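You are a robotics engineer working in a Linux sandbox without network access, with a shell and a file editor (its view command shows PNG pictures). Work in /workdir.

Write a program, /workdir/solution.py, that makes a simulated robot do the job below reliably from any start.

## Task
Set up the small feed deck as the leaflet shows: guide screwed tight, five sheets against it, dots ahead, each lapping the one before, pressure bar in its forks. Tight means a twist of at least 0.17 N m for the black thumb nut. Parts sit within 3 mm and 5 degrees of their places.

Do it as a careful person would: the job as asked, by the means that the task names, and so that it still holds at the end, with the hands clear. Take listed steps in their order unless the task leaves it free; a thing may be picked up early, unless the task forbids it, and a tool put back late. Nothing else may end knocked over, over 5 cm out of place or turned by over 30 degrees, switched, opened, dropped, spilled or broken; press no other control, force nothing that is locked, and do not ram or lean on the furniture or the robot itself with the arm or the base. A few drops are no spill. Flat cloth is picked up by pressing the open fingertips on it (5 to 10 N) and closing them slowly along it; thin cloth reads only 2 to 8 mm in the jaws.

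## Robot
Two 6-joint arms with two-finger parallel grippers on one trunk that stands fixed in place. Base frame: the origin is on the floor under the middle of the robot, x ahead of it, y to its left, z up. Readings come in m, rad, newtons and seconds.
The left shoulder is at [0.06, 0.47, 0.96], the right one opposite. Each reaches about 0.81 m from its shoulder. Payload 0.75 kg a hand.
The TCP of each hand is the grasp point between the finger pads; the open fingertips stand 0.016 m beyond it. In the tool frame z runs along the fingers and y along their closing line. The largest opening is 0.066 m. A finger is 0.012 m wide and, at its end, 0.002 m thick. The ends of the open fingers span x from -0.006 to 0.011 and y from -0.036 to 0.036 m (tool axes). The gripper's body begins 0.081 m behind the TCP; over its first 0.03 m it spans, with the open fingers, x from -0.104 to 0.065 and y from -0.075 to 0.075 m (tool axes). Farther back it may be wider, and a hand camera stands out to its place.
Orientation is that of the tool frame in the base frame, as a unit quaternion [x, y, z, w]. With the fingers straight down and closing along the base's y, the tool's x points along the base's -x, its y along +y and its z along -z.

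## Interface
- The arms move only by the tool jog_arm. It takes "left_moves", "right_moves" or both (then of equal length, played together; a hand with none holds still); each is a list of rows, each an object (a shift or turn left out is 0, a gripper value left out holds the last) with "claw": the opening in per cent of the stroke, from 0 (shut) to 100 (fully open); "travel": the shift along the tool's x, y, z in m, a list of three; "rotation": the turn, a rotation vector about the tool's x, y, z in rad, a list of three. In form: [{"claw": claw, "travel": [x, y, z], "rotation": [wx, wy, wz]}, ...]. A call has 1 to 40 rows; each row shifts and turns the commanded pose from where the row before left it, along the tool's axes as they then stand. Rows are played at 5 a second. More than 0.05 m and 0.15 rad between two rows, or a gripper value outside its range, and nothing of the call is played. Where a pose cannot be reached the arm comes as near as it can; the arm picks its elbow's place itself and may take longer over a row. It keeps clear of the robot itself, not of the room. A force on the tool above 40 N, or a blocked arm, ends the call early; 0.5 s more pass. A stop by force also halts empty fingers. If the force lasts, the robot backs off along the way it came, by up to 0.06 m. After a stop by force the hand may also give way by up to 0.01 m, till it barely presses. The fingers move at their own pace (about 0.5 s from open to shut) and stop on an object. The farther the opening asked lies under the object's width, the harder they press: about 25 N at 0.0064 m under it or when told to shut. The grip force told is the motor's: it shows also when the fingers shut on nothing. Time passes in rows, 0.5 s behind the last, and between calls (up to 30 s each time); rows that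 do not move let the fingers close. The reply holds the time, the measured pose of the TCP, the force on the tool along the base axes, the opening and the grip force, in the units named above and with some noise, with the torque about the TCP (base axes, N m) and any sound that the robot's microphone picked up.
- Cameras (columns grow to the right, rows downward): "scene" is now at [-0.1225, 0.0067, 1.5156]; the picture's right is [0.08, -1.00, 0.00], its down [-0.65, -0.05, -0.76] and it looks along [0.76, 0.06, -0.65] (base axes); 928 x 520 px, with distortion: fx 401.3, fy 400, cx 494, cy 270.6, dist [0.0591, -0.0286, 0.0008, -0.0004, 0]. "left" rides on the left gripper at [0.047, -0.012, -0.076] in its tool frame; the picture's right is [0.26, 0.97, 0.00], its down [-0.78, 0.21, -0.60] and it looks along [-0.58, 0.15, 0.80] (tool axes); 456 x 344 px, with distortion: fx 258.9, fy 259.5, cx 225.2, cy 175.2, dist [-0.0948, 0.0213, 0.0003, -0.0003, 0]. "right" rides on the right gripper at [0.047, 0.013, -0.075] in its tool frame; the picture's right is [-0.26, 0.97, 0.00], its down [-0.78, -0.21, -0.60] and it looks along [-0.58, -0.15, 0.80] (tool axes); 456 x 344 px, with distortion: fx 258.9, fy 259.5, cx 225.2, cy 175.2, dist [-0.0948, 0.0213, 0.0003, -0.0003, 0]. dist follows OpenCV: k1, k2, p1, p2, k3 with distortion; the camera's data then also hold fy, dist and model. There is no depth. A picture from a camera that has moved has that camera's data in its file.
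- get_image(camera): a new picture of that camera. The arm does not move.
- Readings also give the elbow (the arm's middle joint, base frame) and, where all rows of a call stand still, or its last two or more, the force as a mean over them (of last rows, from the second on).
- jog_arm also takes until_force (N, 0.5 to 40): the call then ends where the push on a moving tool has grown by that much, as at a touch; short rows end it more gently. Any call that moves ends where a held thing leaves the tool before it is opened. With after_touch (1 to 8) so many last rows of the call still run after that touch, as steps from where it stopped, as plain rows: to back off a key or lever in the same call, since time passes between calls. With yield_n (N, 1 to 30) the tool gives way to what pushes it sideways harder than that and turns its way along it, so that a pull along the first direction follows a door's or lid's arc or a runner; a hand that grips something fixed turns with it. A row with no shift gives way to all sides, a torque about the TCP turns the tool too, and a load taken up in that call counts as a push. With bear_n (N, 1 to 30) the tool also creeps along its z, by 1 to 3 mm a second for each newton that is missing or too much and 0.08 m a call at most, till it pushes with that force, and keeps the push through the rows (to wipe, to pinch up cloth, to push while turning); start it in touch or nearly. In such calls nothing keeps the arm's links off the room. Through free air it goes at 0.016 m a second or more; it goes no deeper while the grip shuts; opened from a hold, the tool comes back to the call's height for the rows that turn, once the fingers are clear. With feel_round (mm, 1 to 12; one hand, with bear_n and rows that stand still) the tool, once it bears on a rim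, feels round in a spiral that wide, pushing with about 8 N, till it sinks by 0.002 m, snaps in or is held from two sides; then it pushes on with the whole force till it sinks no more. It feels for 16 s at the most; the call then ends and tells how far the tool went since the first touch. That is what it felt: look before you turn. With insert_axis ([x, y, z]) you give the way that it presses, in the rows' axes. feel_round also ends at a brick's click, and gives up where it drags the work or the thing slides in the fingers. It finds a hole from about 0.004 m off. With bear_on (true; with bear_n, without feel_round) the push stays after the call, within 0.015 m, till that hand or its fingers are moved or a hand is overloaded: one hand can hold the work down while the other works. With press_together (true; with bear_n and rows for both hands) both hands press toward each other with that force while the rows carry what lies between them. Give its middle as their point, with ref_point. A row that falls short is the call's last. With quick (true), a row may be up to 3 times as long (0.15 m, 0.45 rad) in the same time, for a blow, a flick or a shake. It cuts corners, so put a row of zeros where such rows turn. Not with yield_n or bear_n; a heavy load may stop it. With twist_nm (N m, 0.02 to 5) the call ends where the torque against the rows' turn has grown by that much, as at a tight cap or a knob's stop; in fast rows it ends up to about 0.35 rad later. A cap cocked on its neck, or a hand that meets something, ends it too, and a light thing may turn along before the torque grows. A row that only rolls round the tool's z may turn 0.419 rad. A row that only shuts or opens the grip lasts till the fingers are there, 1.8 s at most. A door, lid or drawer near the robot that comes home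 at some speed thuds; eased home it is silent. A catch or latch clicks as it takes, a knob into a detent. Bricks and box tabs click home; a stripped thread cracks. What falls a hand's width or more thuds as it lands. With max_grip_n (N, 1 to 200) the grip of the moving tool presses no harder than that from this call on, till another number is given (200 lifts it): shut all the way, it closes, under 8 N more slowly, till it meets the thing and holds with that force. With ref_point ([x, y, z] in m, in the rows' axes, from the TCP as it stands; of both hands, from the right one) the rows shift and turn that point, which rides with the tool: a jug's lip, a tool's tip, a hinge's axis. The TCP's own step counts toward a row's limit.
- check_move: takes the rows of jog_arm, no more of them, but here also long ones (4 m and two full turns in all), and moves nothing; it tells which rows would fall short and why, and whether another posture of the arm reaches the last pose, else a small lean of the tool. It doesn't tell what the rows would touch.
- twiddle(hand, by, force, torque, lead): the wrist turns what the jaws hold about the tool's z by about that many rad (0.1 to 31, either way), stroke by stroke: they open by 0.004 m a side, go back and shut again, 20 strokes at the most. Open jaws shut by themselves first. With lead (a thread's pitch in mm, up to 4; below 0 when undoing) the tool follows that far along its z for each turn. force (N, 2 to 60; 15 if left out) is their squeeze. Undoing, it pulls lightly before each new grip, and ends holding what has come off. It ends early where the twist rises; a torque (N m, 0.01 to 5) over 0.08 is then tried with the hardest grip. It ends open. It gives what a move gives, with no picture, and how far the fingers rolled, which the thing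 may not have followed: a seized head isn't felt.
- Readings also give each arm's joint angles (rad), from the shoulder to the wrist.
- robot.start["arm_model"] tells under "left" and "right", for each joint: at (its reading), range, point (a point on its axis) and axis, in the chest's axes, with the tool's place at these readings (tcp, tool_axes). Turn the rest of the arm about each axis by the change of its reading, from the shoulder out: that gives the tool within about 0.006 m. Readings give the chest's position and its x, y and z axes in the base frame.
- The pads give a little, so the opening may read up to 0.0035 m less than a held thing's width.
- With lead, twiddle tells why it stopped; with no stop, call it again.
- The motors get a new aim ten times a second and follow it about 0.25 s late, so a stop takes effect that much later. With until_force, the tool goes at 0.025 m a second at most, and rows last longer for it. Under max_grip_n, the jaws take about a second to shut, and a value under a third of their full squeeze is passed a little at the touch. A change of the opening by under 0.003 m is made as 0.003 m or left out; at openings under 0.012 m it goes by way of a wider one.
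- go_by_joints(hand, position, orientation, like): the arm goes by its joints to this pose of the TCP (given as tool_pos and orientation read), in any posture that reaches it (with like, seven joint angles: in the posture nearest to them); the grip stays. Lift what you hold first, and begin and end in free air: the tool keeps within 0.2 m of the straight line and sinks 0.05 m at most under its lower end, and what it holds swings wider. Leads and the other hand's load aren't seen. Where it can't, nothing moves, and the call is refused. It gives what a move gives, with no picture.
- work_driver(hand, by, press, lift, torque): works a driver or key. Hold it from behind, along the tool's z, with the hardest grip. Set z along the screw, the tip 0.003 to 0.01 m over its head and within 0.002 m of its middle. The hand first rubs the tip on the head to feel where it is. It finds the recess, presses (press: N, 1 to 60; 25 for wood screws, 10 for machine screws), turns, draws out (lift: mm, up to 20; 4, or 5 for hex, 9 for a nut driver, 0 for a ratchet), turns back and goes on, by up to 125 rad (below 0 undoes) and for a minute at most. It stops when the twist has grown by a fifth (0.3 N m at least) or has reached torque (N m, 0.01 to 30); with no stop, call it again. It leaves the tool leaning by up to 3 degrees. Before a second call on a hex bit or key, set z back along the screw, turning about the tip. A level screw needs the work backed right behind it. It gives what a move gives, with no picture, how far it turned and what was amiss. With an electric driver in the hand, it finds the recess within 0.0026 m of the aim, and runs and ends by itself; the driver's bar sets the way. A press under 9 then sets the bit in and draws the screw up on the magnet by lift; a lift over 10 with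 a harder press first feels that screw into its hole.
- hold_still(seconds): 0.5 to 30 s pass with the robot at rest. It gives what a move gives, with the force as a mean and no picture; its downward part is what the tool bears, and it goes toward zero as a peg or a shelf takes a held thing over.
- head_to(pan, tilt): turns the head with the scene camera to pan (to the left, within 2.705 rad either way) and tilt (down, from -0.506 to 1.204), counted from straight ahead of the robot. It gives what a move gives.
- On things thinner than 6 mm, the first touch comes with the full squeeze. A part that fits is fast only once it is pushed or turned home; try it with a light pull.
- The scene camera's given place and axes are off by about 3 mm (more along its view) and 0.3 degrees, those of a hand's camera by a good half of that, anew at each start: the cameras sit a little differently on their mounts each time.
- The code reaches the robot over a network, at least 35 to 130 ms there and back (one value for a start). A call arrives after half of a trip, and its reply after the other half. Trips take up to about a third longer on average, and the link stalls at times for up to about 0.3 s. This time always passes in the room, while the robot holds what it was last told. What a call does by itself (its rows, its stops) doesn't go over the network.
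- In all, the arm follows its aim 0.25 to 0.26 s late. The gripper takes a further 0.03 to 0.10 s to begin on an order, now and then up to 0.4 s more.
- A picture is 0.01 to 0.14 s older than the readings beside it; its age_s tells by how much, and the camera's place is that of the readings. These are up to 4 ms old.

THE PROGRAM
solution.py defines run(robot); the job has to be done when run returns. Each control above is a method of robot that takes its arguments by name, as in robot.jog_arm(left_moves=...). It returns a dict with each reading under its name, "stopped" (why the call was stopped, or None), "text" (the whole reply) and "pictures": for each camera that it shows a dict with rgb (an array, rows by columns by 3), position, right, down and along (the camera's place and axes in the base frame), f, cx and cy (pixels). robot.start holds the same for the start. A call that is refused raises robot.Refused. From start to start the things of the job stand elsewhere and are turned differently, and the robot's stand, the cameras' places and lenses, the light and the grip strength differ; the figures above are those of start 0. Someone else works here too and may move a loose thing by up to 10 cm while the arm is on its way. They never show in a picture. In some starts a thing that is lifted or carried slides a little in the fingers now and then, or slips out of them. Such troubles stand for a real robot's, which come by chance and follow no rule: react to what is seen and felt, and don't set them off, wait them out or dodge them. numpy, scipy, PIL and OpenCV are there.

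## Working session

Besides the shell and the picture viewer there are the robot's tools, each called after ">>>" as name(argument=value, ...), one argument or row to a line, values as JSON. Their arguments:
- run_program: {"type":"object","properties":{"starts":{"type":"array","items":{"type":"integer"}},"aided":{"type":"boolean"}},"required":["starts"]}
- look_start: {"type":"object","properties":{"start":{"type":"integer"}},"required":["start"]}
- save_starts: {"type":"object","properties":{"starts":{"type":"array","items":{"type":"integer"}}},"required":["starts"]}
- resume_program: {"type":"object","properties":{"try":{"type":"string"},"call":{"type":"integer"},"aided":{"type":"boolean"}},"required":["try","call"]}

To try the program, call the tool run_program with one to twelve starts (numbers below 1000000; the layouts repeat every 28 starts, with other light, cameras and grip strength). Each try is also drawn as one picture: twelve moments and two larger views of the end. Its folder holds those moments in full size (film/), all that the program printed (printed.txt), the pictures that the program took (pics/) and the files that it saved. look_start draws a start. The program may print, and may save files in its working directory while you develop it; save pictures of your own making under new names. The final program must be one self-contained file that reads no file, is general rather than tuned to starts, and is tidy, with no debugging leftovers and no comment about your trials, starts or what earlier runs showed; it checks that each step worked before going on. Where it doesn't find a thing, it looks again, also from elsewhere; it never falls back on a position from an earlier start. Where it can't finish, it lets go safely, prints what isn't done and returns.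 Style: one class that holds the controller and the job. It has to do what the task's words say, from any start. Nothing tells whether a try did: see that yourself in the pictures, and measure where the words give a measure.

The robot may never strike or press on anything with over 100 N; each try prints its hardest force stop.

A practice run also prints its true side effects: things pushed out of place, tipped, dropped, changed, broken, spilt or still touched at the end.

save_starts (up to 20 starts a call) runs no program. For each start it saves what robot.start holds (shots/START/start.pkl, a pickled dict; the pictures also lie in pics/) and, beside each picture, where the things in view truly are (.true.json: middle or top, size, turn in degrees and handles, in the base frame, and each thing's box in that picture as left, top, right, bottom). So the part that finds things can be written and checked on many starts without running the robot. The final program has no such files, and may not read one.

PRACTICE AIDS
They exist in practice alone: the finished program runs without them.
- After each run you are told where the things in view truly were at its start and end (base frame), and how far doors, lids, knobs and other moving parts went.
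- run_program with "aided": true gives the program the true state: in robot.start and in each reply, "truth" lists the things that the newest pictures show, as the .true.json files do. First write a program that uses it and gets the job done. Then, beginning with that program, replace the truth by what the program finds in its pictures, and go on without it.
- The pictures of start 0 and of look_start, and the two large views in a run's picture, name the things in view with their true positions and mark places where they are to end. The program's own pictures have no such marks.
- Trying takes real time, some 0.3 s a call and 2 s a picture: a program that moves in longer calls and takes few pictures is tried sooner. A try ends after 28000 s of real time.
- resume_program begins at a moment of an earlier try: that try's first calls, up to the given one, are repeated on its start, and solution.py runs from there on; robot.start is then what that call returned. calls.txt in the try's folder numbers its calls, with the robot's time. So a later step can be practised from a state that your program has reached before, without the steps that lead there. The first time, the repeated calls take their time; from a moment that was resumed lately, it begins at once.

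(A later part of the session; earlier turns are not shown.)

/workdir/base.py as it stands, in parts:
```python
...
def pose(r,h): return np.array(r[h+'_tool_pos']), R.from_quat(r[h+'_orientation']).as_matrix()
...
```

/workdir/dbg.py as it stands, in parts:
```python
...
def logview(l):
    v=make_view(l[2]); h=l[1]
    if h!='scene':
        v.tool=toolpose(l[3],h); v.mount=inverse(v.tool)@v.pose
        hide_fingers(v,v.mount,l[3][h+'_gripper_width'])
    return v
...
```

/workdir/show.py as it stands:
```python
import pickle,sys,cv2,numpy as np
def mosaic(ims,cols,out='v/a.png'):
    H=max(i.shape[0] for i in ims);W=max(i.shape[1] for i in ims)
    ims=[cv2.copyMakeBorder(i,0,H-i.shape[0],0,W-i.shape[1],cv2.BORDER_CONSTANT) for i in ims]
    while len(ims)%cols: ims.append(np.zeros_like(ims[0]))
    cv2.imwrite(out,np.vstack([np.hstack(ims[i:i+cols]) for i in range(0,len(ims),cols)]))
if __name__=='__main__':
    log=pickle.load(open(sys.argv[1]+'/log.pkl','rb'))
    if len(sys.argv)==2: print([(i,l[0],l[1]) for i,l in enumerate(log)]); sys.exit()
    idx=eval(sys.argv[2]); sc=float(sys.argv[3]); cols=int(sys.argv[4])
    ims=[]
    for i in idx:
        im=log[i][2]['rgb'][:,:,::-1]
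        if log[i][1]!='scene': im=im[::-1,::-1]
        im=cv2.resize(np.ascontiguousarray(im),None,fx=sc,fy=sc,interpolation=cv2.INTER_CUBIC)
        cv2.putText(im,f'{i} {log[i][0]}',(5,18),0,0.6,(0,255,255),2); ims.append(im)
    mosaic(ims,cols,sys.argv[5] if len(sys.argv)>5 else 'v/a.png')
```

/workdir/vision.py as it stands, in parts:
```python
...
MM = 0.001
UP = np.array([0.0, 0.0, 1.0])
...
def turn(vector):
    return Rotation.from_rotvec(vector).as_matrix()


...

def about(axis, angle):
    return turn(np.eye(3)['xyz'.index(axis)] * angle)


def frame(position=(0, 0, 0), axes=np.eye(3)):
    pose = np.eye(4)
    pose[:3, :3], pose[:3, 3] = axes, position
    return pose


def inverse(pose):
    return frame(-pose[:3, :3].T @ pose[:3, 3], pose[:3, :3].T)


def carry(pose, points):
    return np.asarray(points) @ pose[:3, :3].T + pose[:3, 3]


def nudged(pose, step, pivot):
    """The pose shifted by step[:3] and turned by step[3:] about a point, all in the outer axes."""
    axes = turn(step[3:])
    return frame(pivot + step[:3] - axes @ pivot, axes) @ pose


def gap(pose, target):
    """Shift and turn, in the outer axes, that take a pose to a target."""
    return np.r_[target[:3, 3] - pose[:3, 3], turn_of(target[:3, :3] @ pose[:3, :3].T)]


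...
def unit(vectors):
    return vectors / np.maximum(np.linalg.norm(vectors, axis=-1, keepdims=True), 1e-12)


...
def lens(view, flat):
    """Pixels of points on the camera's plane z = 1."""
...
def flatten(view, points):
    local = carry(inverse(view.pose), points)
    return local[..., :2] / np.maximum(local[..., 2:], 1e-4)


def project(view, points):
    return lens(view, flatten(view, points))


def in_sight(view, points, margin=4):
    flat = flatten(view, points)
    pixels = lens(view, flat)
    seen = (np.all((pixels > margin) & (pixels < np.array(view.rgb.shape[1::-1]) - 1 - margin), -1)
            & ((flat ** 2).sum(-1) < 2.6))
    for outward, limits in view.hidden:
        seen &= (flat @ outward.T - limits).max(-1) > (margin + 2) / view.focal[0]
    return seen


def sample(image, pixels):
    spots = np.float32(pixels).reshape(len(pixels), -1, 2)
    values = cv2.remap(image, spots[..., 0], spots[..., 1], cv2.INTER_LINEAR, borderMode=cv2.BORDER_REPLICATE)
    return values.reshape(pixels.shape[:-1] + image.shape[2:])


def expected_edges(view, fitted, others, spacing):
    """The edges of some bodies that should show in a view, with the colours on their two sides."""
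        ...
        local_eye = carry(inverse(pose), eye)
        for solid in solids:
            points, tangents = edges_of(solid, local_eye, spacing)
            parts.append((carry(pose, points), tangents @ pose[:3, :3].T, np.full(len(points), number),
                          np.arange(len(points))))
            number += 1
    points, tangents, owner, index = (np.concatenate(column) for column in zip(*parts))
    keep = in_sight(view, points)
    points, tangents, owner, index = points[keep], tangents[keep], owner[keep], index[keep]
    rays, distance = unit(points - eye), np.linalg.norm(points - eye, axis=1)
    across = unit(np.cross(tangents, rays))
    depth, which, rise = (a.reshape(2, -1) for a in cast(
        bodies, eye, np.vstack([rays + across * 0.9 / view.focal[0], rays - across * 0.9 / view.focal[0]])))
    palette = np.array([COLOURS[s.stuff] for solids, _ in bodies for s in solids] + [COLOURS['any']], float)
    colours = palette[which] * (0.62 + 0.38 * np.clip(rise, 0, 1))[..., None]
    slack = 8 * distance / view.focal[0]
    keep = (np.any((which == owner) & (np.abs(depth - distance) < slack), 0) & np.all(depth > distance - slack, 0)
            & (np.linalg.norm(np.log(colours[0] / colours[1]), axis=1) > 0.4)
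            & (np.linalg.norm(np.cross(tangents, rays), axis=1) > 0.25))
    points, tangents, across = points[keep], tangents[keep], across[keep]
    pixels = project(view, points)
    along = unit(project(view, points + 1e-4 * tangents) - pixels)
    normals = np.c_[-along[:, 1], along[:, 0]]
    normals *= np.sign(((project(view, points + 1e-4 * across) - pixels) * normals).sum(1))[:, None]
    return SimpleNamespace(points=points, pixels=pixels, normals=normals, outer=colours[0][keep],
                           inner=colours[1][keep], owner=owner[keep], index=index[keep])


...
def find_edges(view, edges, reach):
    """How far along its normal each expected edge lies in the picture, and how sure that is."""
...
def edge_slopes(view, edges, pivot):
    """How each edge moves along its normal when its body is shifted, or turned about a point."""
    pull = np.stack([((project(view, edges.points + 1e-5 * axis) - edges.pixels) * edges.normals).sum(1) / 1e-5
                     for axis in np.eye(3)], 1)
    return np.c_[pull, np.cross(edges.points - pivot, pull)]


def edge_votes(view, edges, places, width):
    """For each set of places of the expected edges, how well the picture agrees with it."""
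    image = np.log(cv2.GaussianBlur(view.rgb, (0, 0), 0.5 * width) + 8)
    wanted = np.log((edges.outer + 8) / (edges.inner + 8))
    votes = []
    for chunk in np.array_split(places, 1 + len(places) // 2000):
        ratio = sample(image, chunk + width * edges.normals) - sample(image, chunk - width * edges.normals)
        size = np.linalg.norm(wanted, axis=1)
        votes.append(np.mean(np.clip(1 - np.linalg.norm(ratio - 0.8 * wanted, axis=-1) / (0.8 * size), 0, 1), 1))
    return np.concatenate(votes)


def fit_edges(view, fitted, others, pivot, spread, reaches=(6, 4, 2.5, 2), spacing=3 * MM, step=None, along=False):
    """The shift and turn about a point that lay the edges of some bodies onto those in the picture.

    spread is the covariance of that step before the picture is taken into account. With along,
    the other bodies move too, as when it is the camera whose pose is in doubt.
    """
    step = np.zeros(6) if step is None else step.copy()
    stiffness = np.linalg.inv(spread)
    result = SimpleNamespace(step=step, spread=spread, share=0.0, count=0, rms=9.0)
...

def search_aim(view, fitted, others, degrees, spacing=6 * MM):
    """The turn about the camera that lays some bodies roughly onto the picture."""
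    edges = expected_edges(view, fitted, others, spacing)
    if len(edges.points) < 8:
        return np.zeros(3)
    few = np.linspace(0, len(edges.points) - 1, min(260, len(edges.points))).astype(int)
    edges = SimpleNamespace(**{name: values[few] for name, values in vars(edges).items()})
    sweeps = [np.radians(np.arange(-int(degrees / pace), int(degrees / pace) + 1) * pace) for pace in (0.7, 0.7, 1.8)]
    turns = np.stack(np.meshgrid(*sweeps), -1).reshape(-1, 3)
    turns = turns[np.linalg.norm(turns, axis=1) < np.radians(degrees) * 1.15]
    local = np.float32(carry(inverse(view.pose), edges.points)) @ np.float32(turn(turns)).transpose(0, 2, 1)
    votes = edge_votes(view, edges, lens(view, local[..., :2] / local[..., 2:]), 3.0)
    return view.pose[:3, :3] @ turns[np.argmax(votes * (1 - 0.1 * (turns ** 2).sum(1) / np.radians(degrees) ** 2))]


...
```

View /workdir/v/a.png

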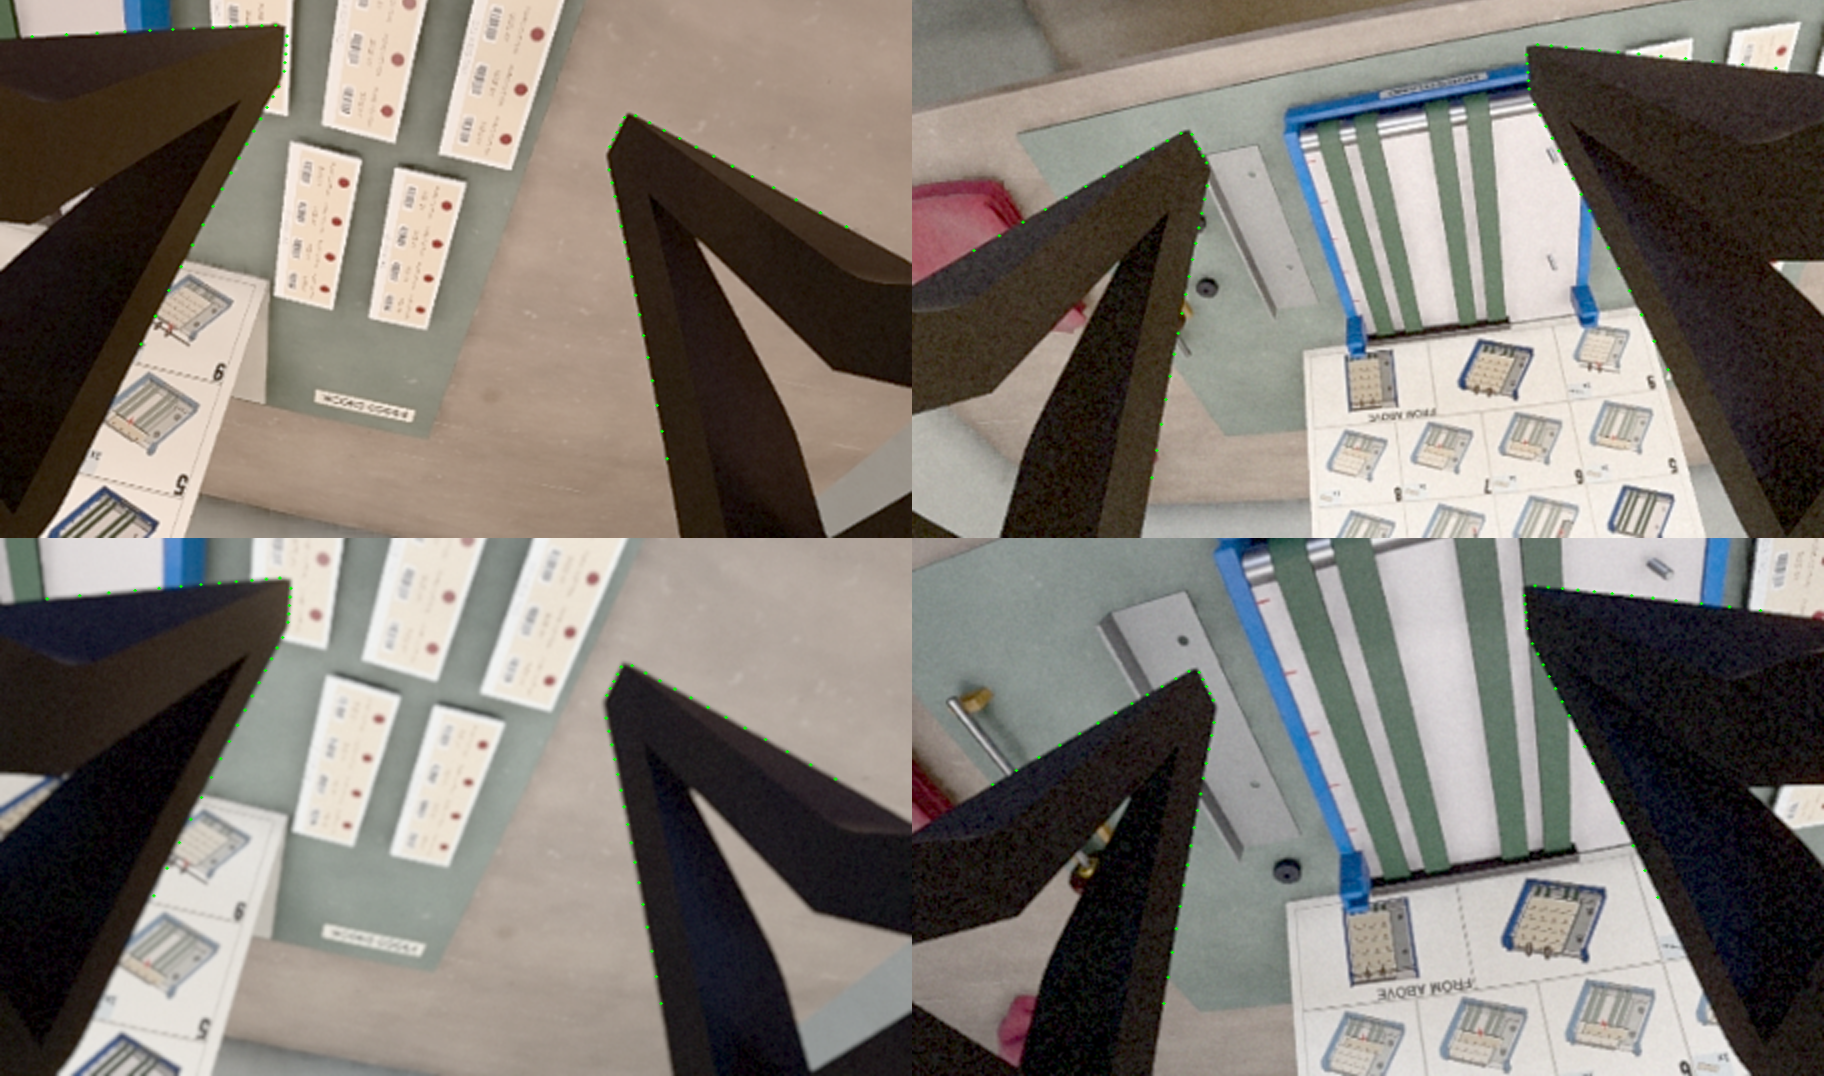

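```bash
cd /workdir; python3 -c "
from dbg import *
log=pickle.load(open('runs/005_start10/log.pkl','rb')); v=logview(log[0])
def ray(v,uv):
    K=np.array([[v.focal[0],0,v.centre[0]],[0,v.focal[1],v.centre[1]],[0,0,1]]); return v.pose[:3,:3]@np.r_[cv2.undistortPoints(np.array([[uv]],float),K,v.dist).ravel(),1]
for z in (0.8,0.833,0.86):
  print(z,[ (v.pose[:3,3]+ray(v,uv)*(z-v.pose[2,3])/ray(v,uv)[2])[:2]*1000 for uv in ((38,414),(290,375),(813,307))])
v=logview(log[18])
print([ (v.pose[:3,3]+ray(v,uv)*(z-v.pose[2,3])/ray(v,uv)[2])*1000 for z in (0.8,0.833) for uv in ((455,343-181),(0,343-212))],v.pose[:3,3])
log=pickle.load(open('runs/006_start17/log.pkl','rb'))
M=np.array([logview(l).mount for l in log[1:23]]); print(M[:,:3,3].mean(0)*1000,M[:,:3,3].std(0)*1000, M[0])
M=np.array([logview(l).mount for l in log[29:51]]); print(M[:,:3,3].mean(0)*1000,M[:,:3,3].std(0)*1000)
"
cat > arm.py <<'EOF'


# ---------------------------------------------------------------- the arms

DOWN = np.diag([-1.0, 1.0, -1.0])
FULL_OPENING = 0.066
WRIST_REACH = 0.594
JOINT_LOW = np.array([-3.0, -1.75, 0.3, -2.0, 0.25, -2.95])
JOINT_HIGH = np.array([3.0, 1.19, 2.95, 2.0, 2.12, 2.95])
JOINT_PLAY = np.array([0.0035, 0.009, 0.0055, 0.0022, 0.003, 0.009])
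JOINT_LEVER = np.array([0.5, 0.55, 0.35, 0.2, 0.2, 0.06])

# Lines on the outline of an open finger (tool axes, mm): for the one farther from the camera, and the nearer one.
OUTLINE = (((-2.86, 33, 12), (-14.17, 33, -42)), ((0, 33, 16.42), (7, 33, 16.41)), ((9.3, 33.24, 13), (17.2, 48.86, -25))), \
          (((-1.62, 33, 12), (-6.46, 33, -42)), ((0, 33, 15.39), (7, 33, 15.05)), ((9.3, 34.63, 13), (17.2, 50.14, -25)))


def shoulder_of(side):
    return np.array([0.06, -0.47 * side, 0.96])


def forward(side, joints):
    """The tool's pose at these joint angles, and how it shifts and turns with each of them."""
    shoulder = shoulder_of(side)
    upper = about('z', side * joints[0]) @ about('y', joints[1])
    fore = upper @ about('y', joints[2])
    rolled = fore @ about('z', side * joints[3])
    hand = rolled @ about('y', joints[4]) @ about('z', side * joints[5])
    elbow = shoulder + upper @ [0.06, 0, 0.3]
    wrist = elbow + 0.3 * fore[:, 2]
    tool = wrist + 0.2 * hand[:, 2]
    axes = np.array([side * UP, upper[:, 1], upper[:, 1], side * fore[:, 2], rolled[:, 1], side * hand[:, 2]])
    levers = tool - np.array([shoulder, shoulder, elbow, wrist, wrist, wrist])
    return frame(tool, hand), np.c_[np.cross(axes, levers), axes].T


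def wrist_of(side, pose):
    return pose[:3, 3] - 0.2 * pose[:3, 2] - shoulder_of(side)


def joints_for(side, pose):
    wrist, upper, crank = wrist_of(side, pose), np.hypot(0.3, 0.06), np.arctan2(0.06, 0.3)
    heading = np.arctan2(wrist[1], wrist[0])
    bend = np.arccos(np.clip((wrist @ wrist - upper ** 2 - 0.09) / (0.6 * upper), -1, 1))
    lean = np.arctan2(np.hypot(*wrist[:2]), wrist[2]) - np.arctan2(0.3 * np.sin(bend), upper + 0.3 * np.cos(bend))
    hand = (about('z', heading) @ about('y', lean + bend)).T @ pose[:3, :3]
    return np.array([side * heading, lean - crank, bend + crank, side * np.arctan2(hand[1, 2], hand[0, 2]),
                     np.arccos(np.clip(hand[2, 2], -1, 1)), side * np.arctan2(hand[2, 1], -hand[2, 0])])


def reachable(side, pose, limit=WRIST_REACH):
    if np.linalg.norm(wrist_of(side, pose)) > limit:
        return False
    joints = joints_for(side, pose)
    return bool(np.all((joints > JOINT_LOW) & (joints < JOINT_HIGH)))


def drawn_in(side, pose, limit=WRIST_REACH):
    """The pose, moved level toward the shoulder as far as needed to reach it."""
    wrist = wrist_of(side, pose)
    excess = np.hypot(*wrist[:2]) - np.sqrt(limit ** 2 - wrist[2] ** 2)
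    return shifted(pose, -max(excess, 0) * unit(wrist * [1, 1, 0]))


def shifted(pose, shift):
    return frame(shift) @ pose


def tool_axes(heading, pitch=0.0, roll=0.0):
    """Fingers down, then pitched ahead and rolled to the left, for a hand that faces this heading."""
    return about('z', heading) @ about('x', roll) @ about('y', -pitch) @ DOWN


def between(start, end, pace, turn_pace=0.12):
    """Poses at even steps on the straight way to the end."""
    step = gap(start, end)
    count = int(max(np.linalg.norm(step[:3]) / pace, np.linalg.norm(step[3:]) / turn_pace)) + 1
    return [nudged(start, step * (i + 1) / count, start[:3, 3]) for i in range(count)]


def outline_edges(view, tool, near_side):
    """The open fingers' outline as expected edges."""
    points, pixels, normals = [], [], []
    for side in (-1, 1):
        middle = project(view, carry(tool, np.array([5, 36 * side, -5]) * MM))
        for ends, count in zip(OUTLINE[int(side == near_side)], (16, 5, 12)):
            line = carry(tool, np.linspace(*np.array(ends) * [1, side, 1] * MM, count))
            spots = project(view, line)
            normal = unit(np.gradient(spots, axis=0))[:, ::-1] * [-1, 1]
            points.append(line), pixels.append(spots)
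            normals.append(normal * np.sign(((spots - middle) * normal).sum()))
    shade = np.ones((sum(map(len, points)), 3))
    return SimpleNamespace(points=np.vstack(points), pixels=np.vstack(pixels), normals=np.vstack(normals),
                           outer=110 * shade, inner=30 * shade)


def mount_from_fingers(views, mount):
    """Where the camera truly sits on the tool, from pictures that show the open fingers."""
    mount = mount.copy()
    for reach in (14, 10, 6, 4, 3, 2):
        firmness, pull = np.eye(3) / (3 * MM) ** 2, np.zeros(3)
        for view in views:
            view = SimpleNamespace(**{**vars(view), 'pose': mount})
            edges = outline_edges(view, np.eye(4), np.sign(mount[1, 3]))
            offsets, sureness = find_edges(view, edges, reach)
            slopes = edge_slopes(view, edges, np.zeros(3))[:, :3]
            weights = sureness / (1 + (offsets / (0.5 * reach)) ** 2) ** 2 * (edges.pixels[:, 1] < len(view.rgb) - 5)
            firmness += slopes.T @ (slopes * weights[:, None])
            pull += slopes.T @ (weights * offsets)
        mount[:3, 3] -= np.linalg.solve(firmness, pull)
    return mount
EOF
python3 - <<'EOF'
s=open('/workdir/core.py').read()
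s=s.replace('''def about(axis, angle):
    return turn(np.eye(3)['xyz'.index(axis)] * angle)
''','''def about(axis, angle):
    c, s = np.cos(angle), np.sin(angle)
    return np.array({'x': [[1, 0, 0], [0, c, -s], [0, s, c]], 'y': [[c, 0, s], [0, 1, 0], [-s, 0, c]],
                     'z': [[c, -s, 0], [s, c, 0], [0, 0, 1]]}[axis], float)
''')
i=s.index('def edge_votes'); j=s.index('def fit_edges')
s=s[:i]+'''def edge_votes(view, edges, moves, width):
    """For each of many moves (4 x 4) of the expected edges, how well the picture agrees, from 0 to 1."""
    few = np.linspace(0, len(edges.points) - 1, min(200, len(edges.points))).astype(int)
    image = np.log(cv2.GaussianBlur(view.rgb, (0, 0), 0.45 * width) + 8)
    wanted = 0.8 * np.log((edges.outer[few] + 8) / (edges.inner[few] + 8))
    span = edges.across[few] * np.linalg.norm(edges.points[few] - view.pose[:3, 3], axis=1)[:, None] * width / view.focal[0]
    points = np.float32(np.vstack([edges.points[few] + span, edges.points[few] - span]))
    rows, columns = view.rgb.shape[:2]
    free = np.float32(~covered(view))
    votes = []
    for chunk in np.array_split(np.float32(inverse(view.pose) @ moves), 1 + len(moves) // 1000):
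        local = points @ chunk[:, :3, :3].transpose(0, 2, 1) + chunk[:, None, :3, 3]
        pixels = lens(view, local[..., :2] / np.maximum(local[..., 2:], 0.01))
        outer, inner = np.split(sample(image, pixels), 2, 1)
        seen = sample(free, pixels) * np.all((pixels > 0) & (pixels < (columns - 1, rows - 1)), -1)
        seen = np.minimum(*np.split(seen, 2, 1))
        agreement = np.clip(1 - np.linalg.norm(outer - inner - wanted, axis=-1) / np.linalg.norm(wanted, axis=1), 0, 1)
        votes.append((agreement * seen).sum(1) / np.maximum(seen.sum(1), 0.7 * len(few)))
    return np.concatenate(votes)


'''+s[j:]
i=s.index('def search_aim')
s=s[:i]+'''def search_aim(view, fitted, others, angle):
    """The turn about the camera, up to this angle, that lays some bodies roughly onto the picture."""
    edges = expected_edges(view, fitted, others, 6 * MM)
    if len(edges.points) < 8:
        return np.zeros(3)
    sweeps = [np.arange(-int(angle / pace), int(angle / pace) + 1) * pace for pace in (0.012, 0.012, 0.03)]
    turns = np.stack(np.meshgrid(*sweeps), -1).reshape(-1, 3) @ view.pose[:3, :3].T
    turns = turns[np.linalg.norm(turns, axis=1) < 1.15 * angle]
    votes = edge_votes(view, edges, moves_about(view.pose[:3, 3], np.zeros_like(turns), turns), 3.0)
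    return turns[np.argmax(votes * (1 - 0.1 * (turns ** 2).sum(1) / angle ** 2))]


def search_level(view, solids, pose, ground, span, yaws, width, count=1):
    """The likeliest poses of a thing that may have been shifted level by up to span, and turned."""
    origin = pose[:3, 3]
    pace = 1.1 * width * np.linalg.norm(origin - view.pose[:3, 3]) / view.focal[0]
    sweeps = [np.arange(-int(extent / pace), int(extent / pace) + 1) * pace for extent in span]
    shifts = np.stack(np.meshgrid(*sweeps, [0.0]), -1).reshape(-1, 3)
    bare = SimpleNamespace(**{**vars(view), 'hidden': None})
    found = []
    for yaw in yaws:
        turned = nudged(pose, np.r_[0, 0, 0, 0, 0, yaw], origin)
        edges = expected_edges(bare, [(solids, turned)], ground, 4 * MM)
        if len(edges.points) >= 8:
            votes = edge_votes(view, edges, moves_about(origin, shifts, np.zeros_like(shifts)), width)
            found += [(votes[i], frame(shifts[i]) @ turned) for i in np.argsort(-votes)[:40 * count]]
    picked = []
    for vote, place in sorted(found, key=lambda pair: -pair[0]):
        if len(picked) < count and all(np.linalg.norm(place[:3, 3] - other[:3, 3]) > 0.022 for other in picked):
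            picked.append(place)
    return picked
'''
s=s.replace('''def gap(pose''','''def moves_about(pivot, shifts, turns):
    moves = np.tile(np.eye(4), (len(shifts), 1, 1))
    moves[:, :3, :3] = turn(turns)
    moves[:, :3, 3] = pivot + shifts - moves[:, :3, :3] @ pivot
    return moves


def gap(pose''')
s=s.replace('''    flat = flatten(view, points)
    pixels = lens(view, flat)
    seen =''','''    """Which points lie in the picture and beside the fingers; all in front, where hidden is None."""
    flat = flatten(view, points)
    if view.hidden is None:
        return (flat ** 2).sum(-1) < 2.6
    pixels = lens(view, flat)
    seen =''')
s=s.replace('''def sample(image''','''def covered(view):
    """The pixels that the fingers take up."""
    rows, columns = view.rgb.shape[:2]
    bent = (np.stack(np.meshgrid(np.arange(0, columns, 4), np.arange(0, rows, 4)), -1) + 1.5 - view.centre) / view.focal
    flat = bent / (1 + view.dist[0] * (bent ** 2).sum(-1, keepdims=True))
    mask = np.zeros(flat.shape[:2], bool)
    for outward, limits in view.hidden:
        mask |= (flat @ outward.T - limits).max(-1) < 4 / view.focal[0]
    return cv2.resize(np.uint8(mask), (columns, rows), interpolation=cv2.INTER_NEAREST) > 0


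def sample(image''')
s=s.replace("inner=colours[1][keep], owner=owner[keep], index=index[keep])","inner=colours[1][keep], across=across, owner=owner[keep], index=index[keep])")
s=s.replace('''    points, tangents, owner, index = points[keep], tangents[keep], owner[keep], index[keep]
''','''    points, tangents, owner, index = points[keep], tangents[keep], owner[keep], index[keep]
''')
open('/workdir/core.py','w').write(s)
EOF
cat core.py shapes.py arm.py > vision.py
```

```text
0.8 [array([196.99, 636.97]), array([201.07, 271.45]), array([ 193.74, -632.2 ])]
0.833 [array([181.25, 606.26]), array([185.13, 258.07]), array([ 178.15, -602.76])]
0.86 [array([168.37, 581.13]), array([172.1 , 247.12]), array([ 165.4 , -578.67])]
[array([204.7 , 259.63, 800.  ]), array([205.27,  81.23, 800.  ]), array([182.98, 219.48, 833.  ]), array([183.31, 115.59, 833.  ])] [0.15 0.16 0.88]
[ 47.5   12.37 -75.86] [0.36 0.28 0.19] [[-0.26 -0.78 -0.58  0.05]
 [ 0.97 -0.2  -0.15  0.01]
 [ 0.   -0.6   0.8  -0.08]
 [ 0.    0.    0.    1.  ]]
[ 47.31 -12.25 -76.1 ] [0.5  0.19 0.17]
```

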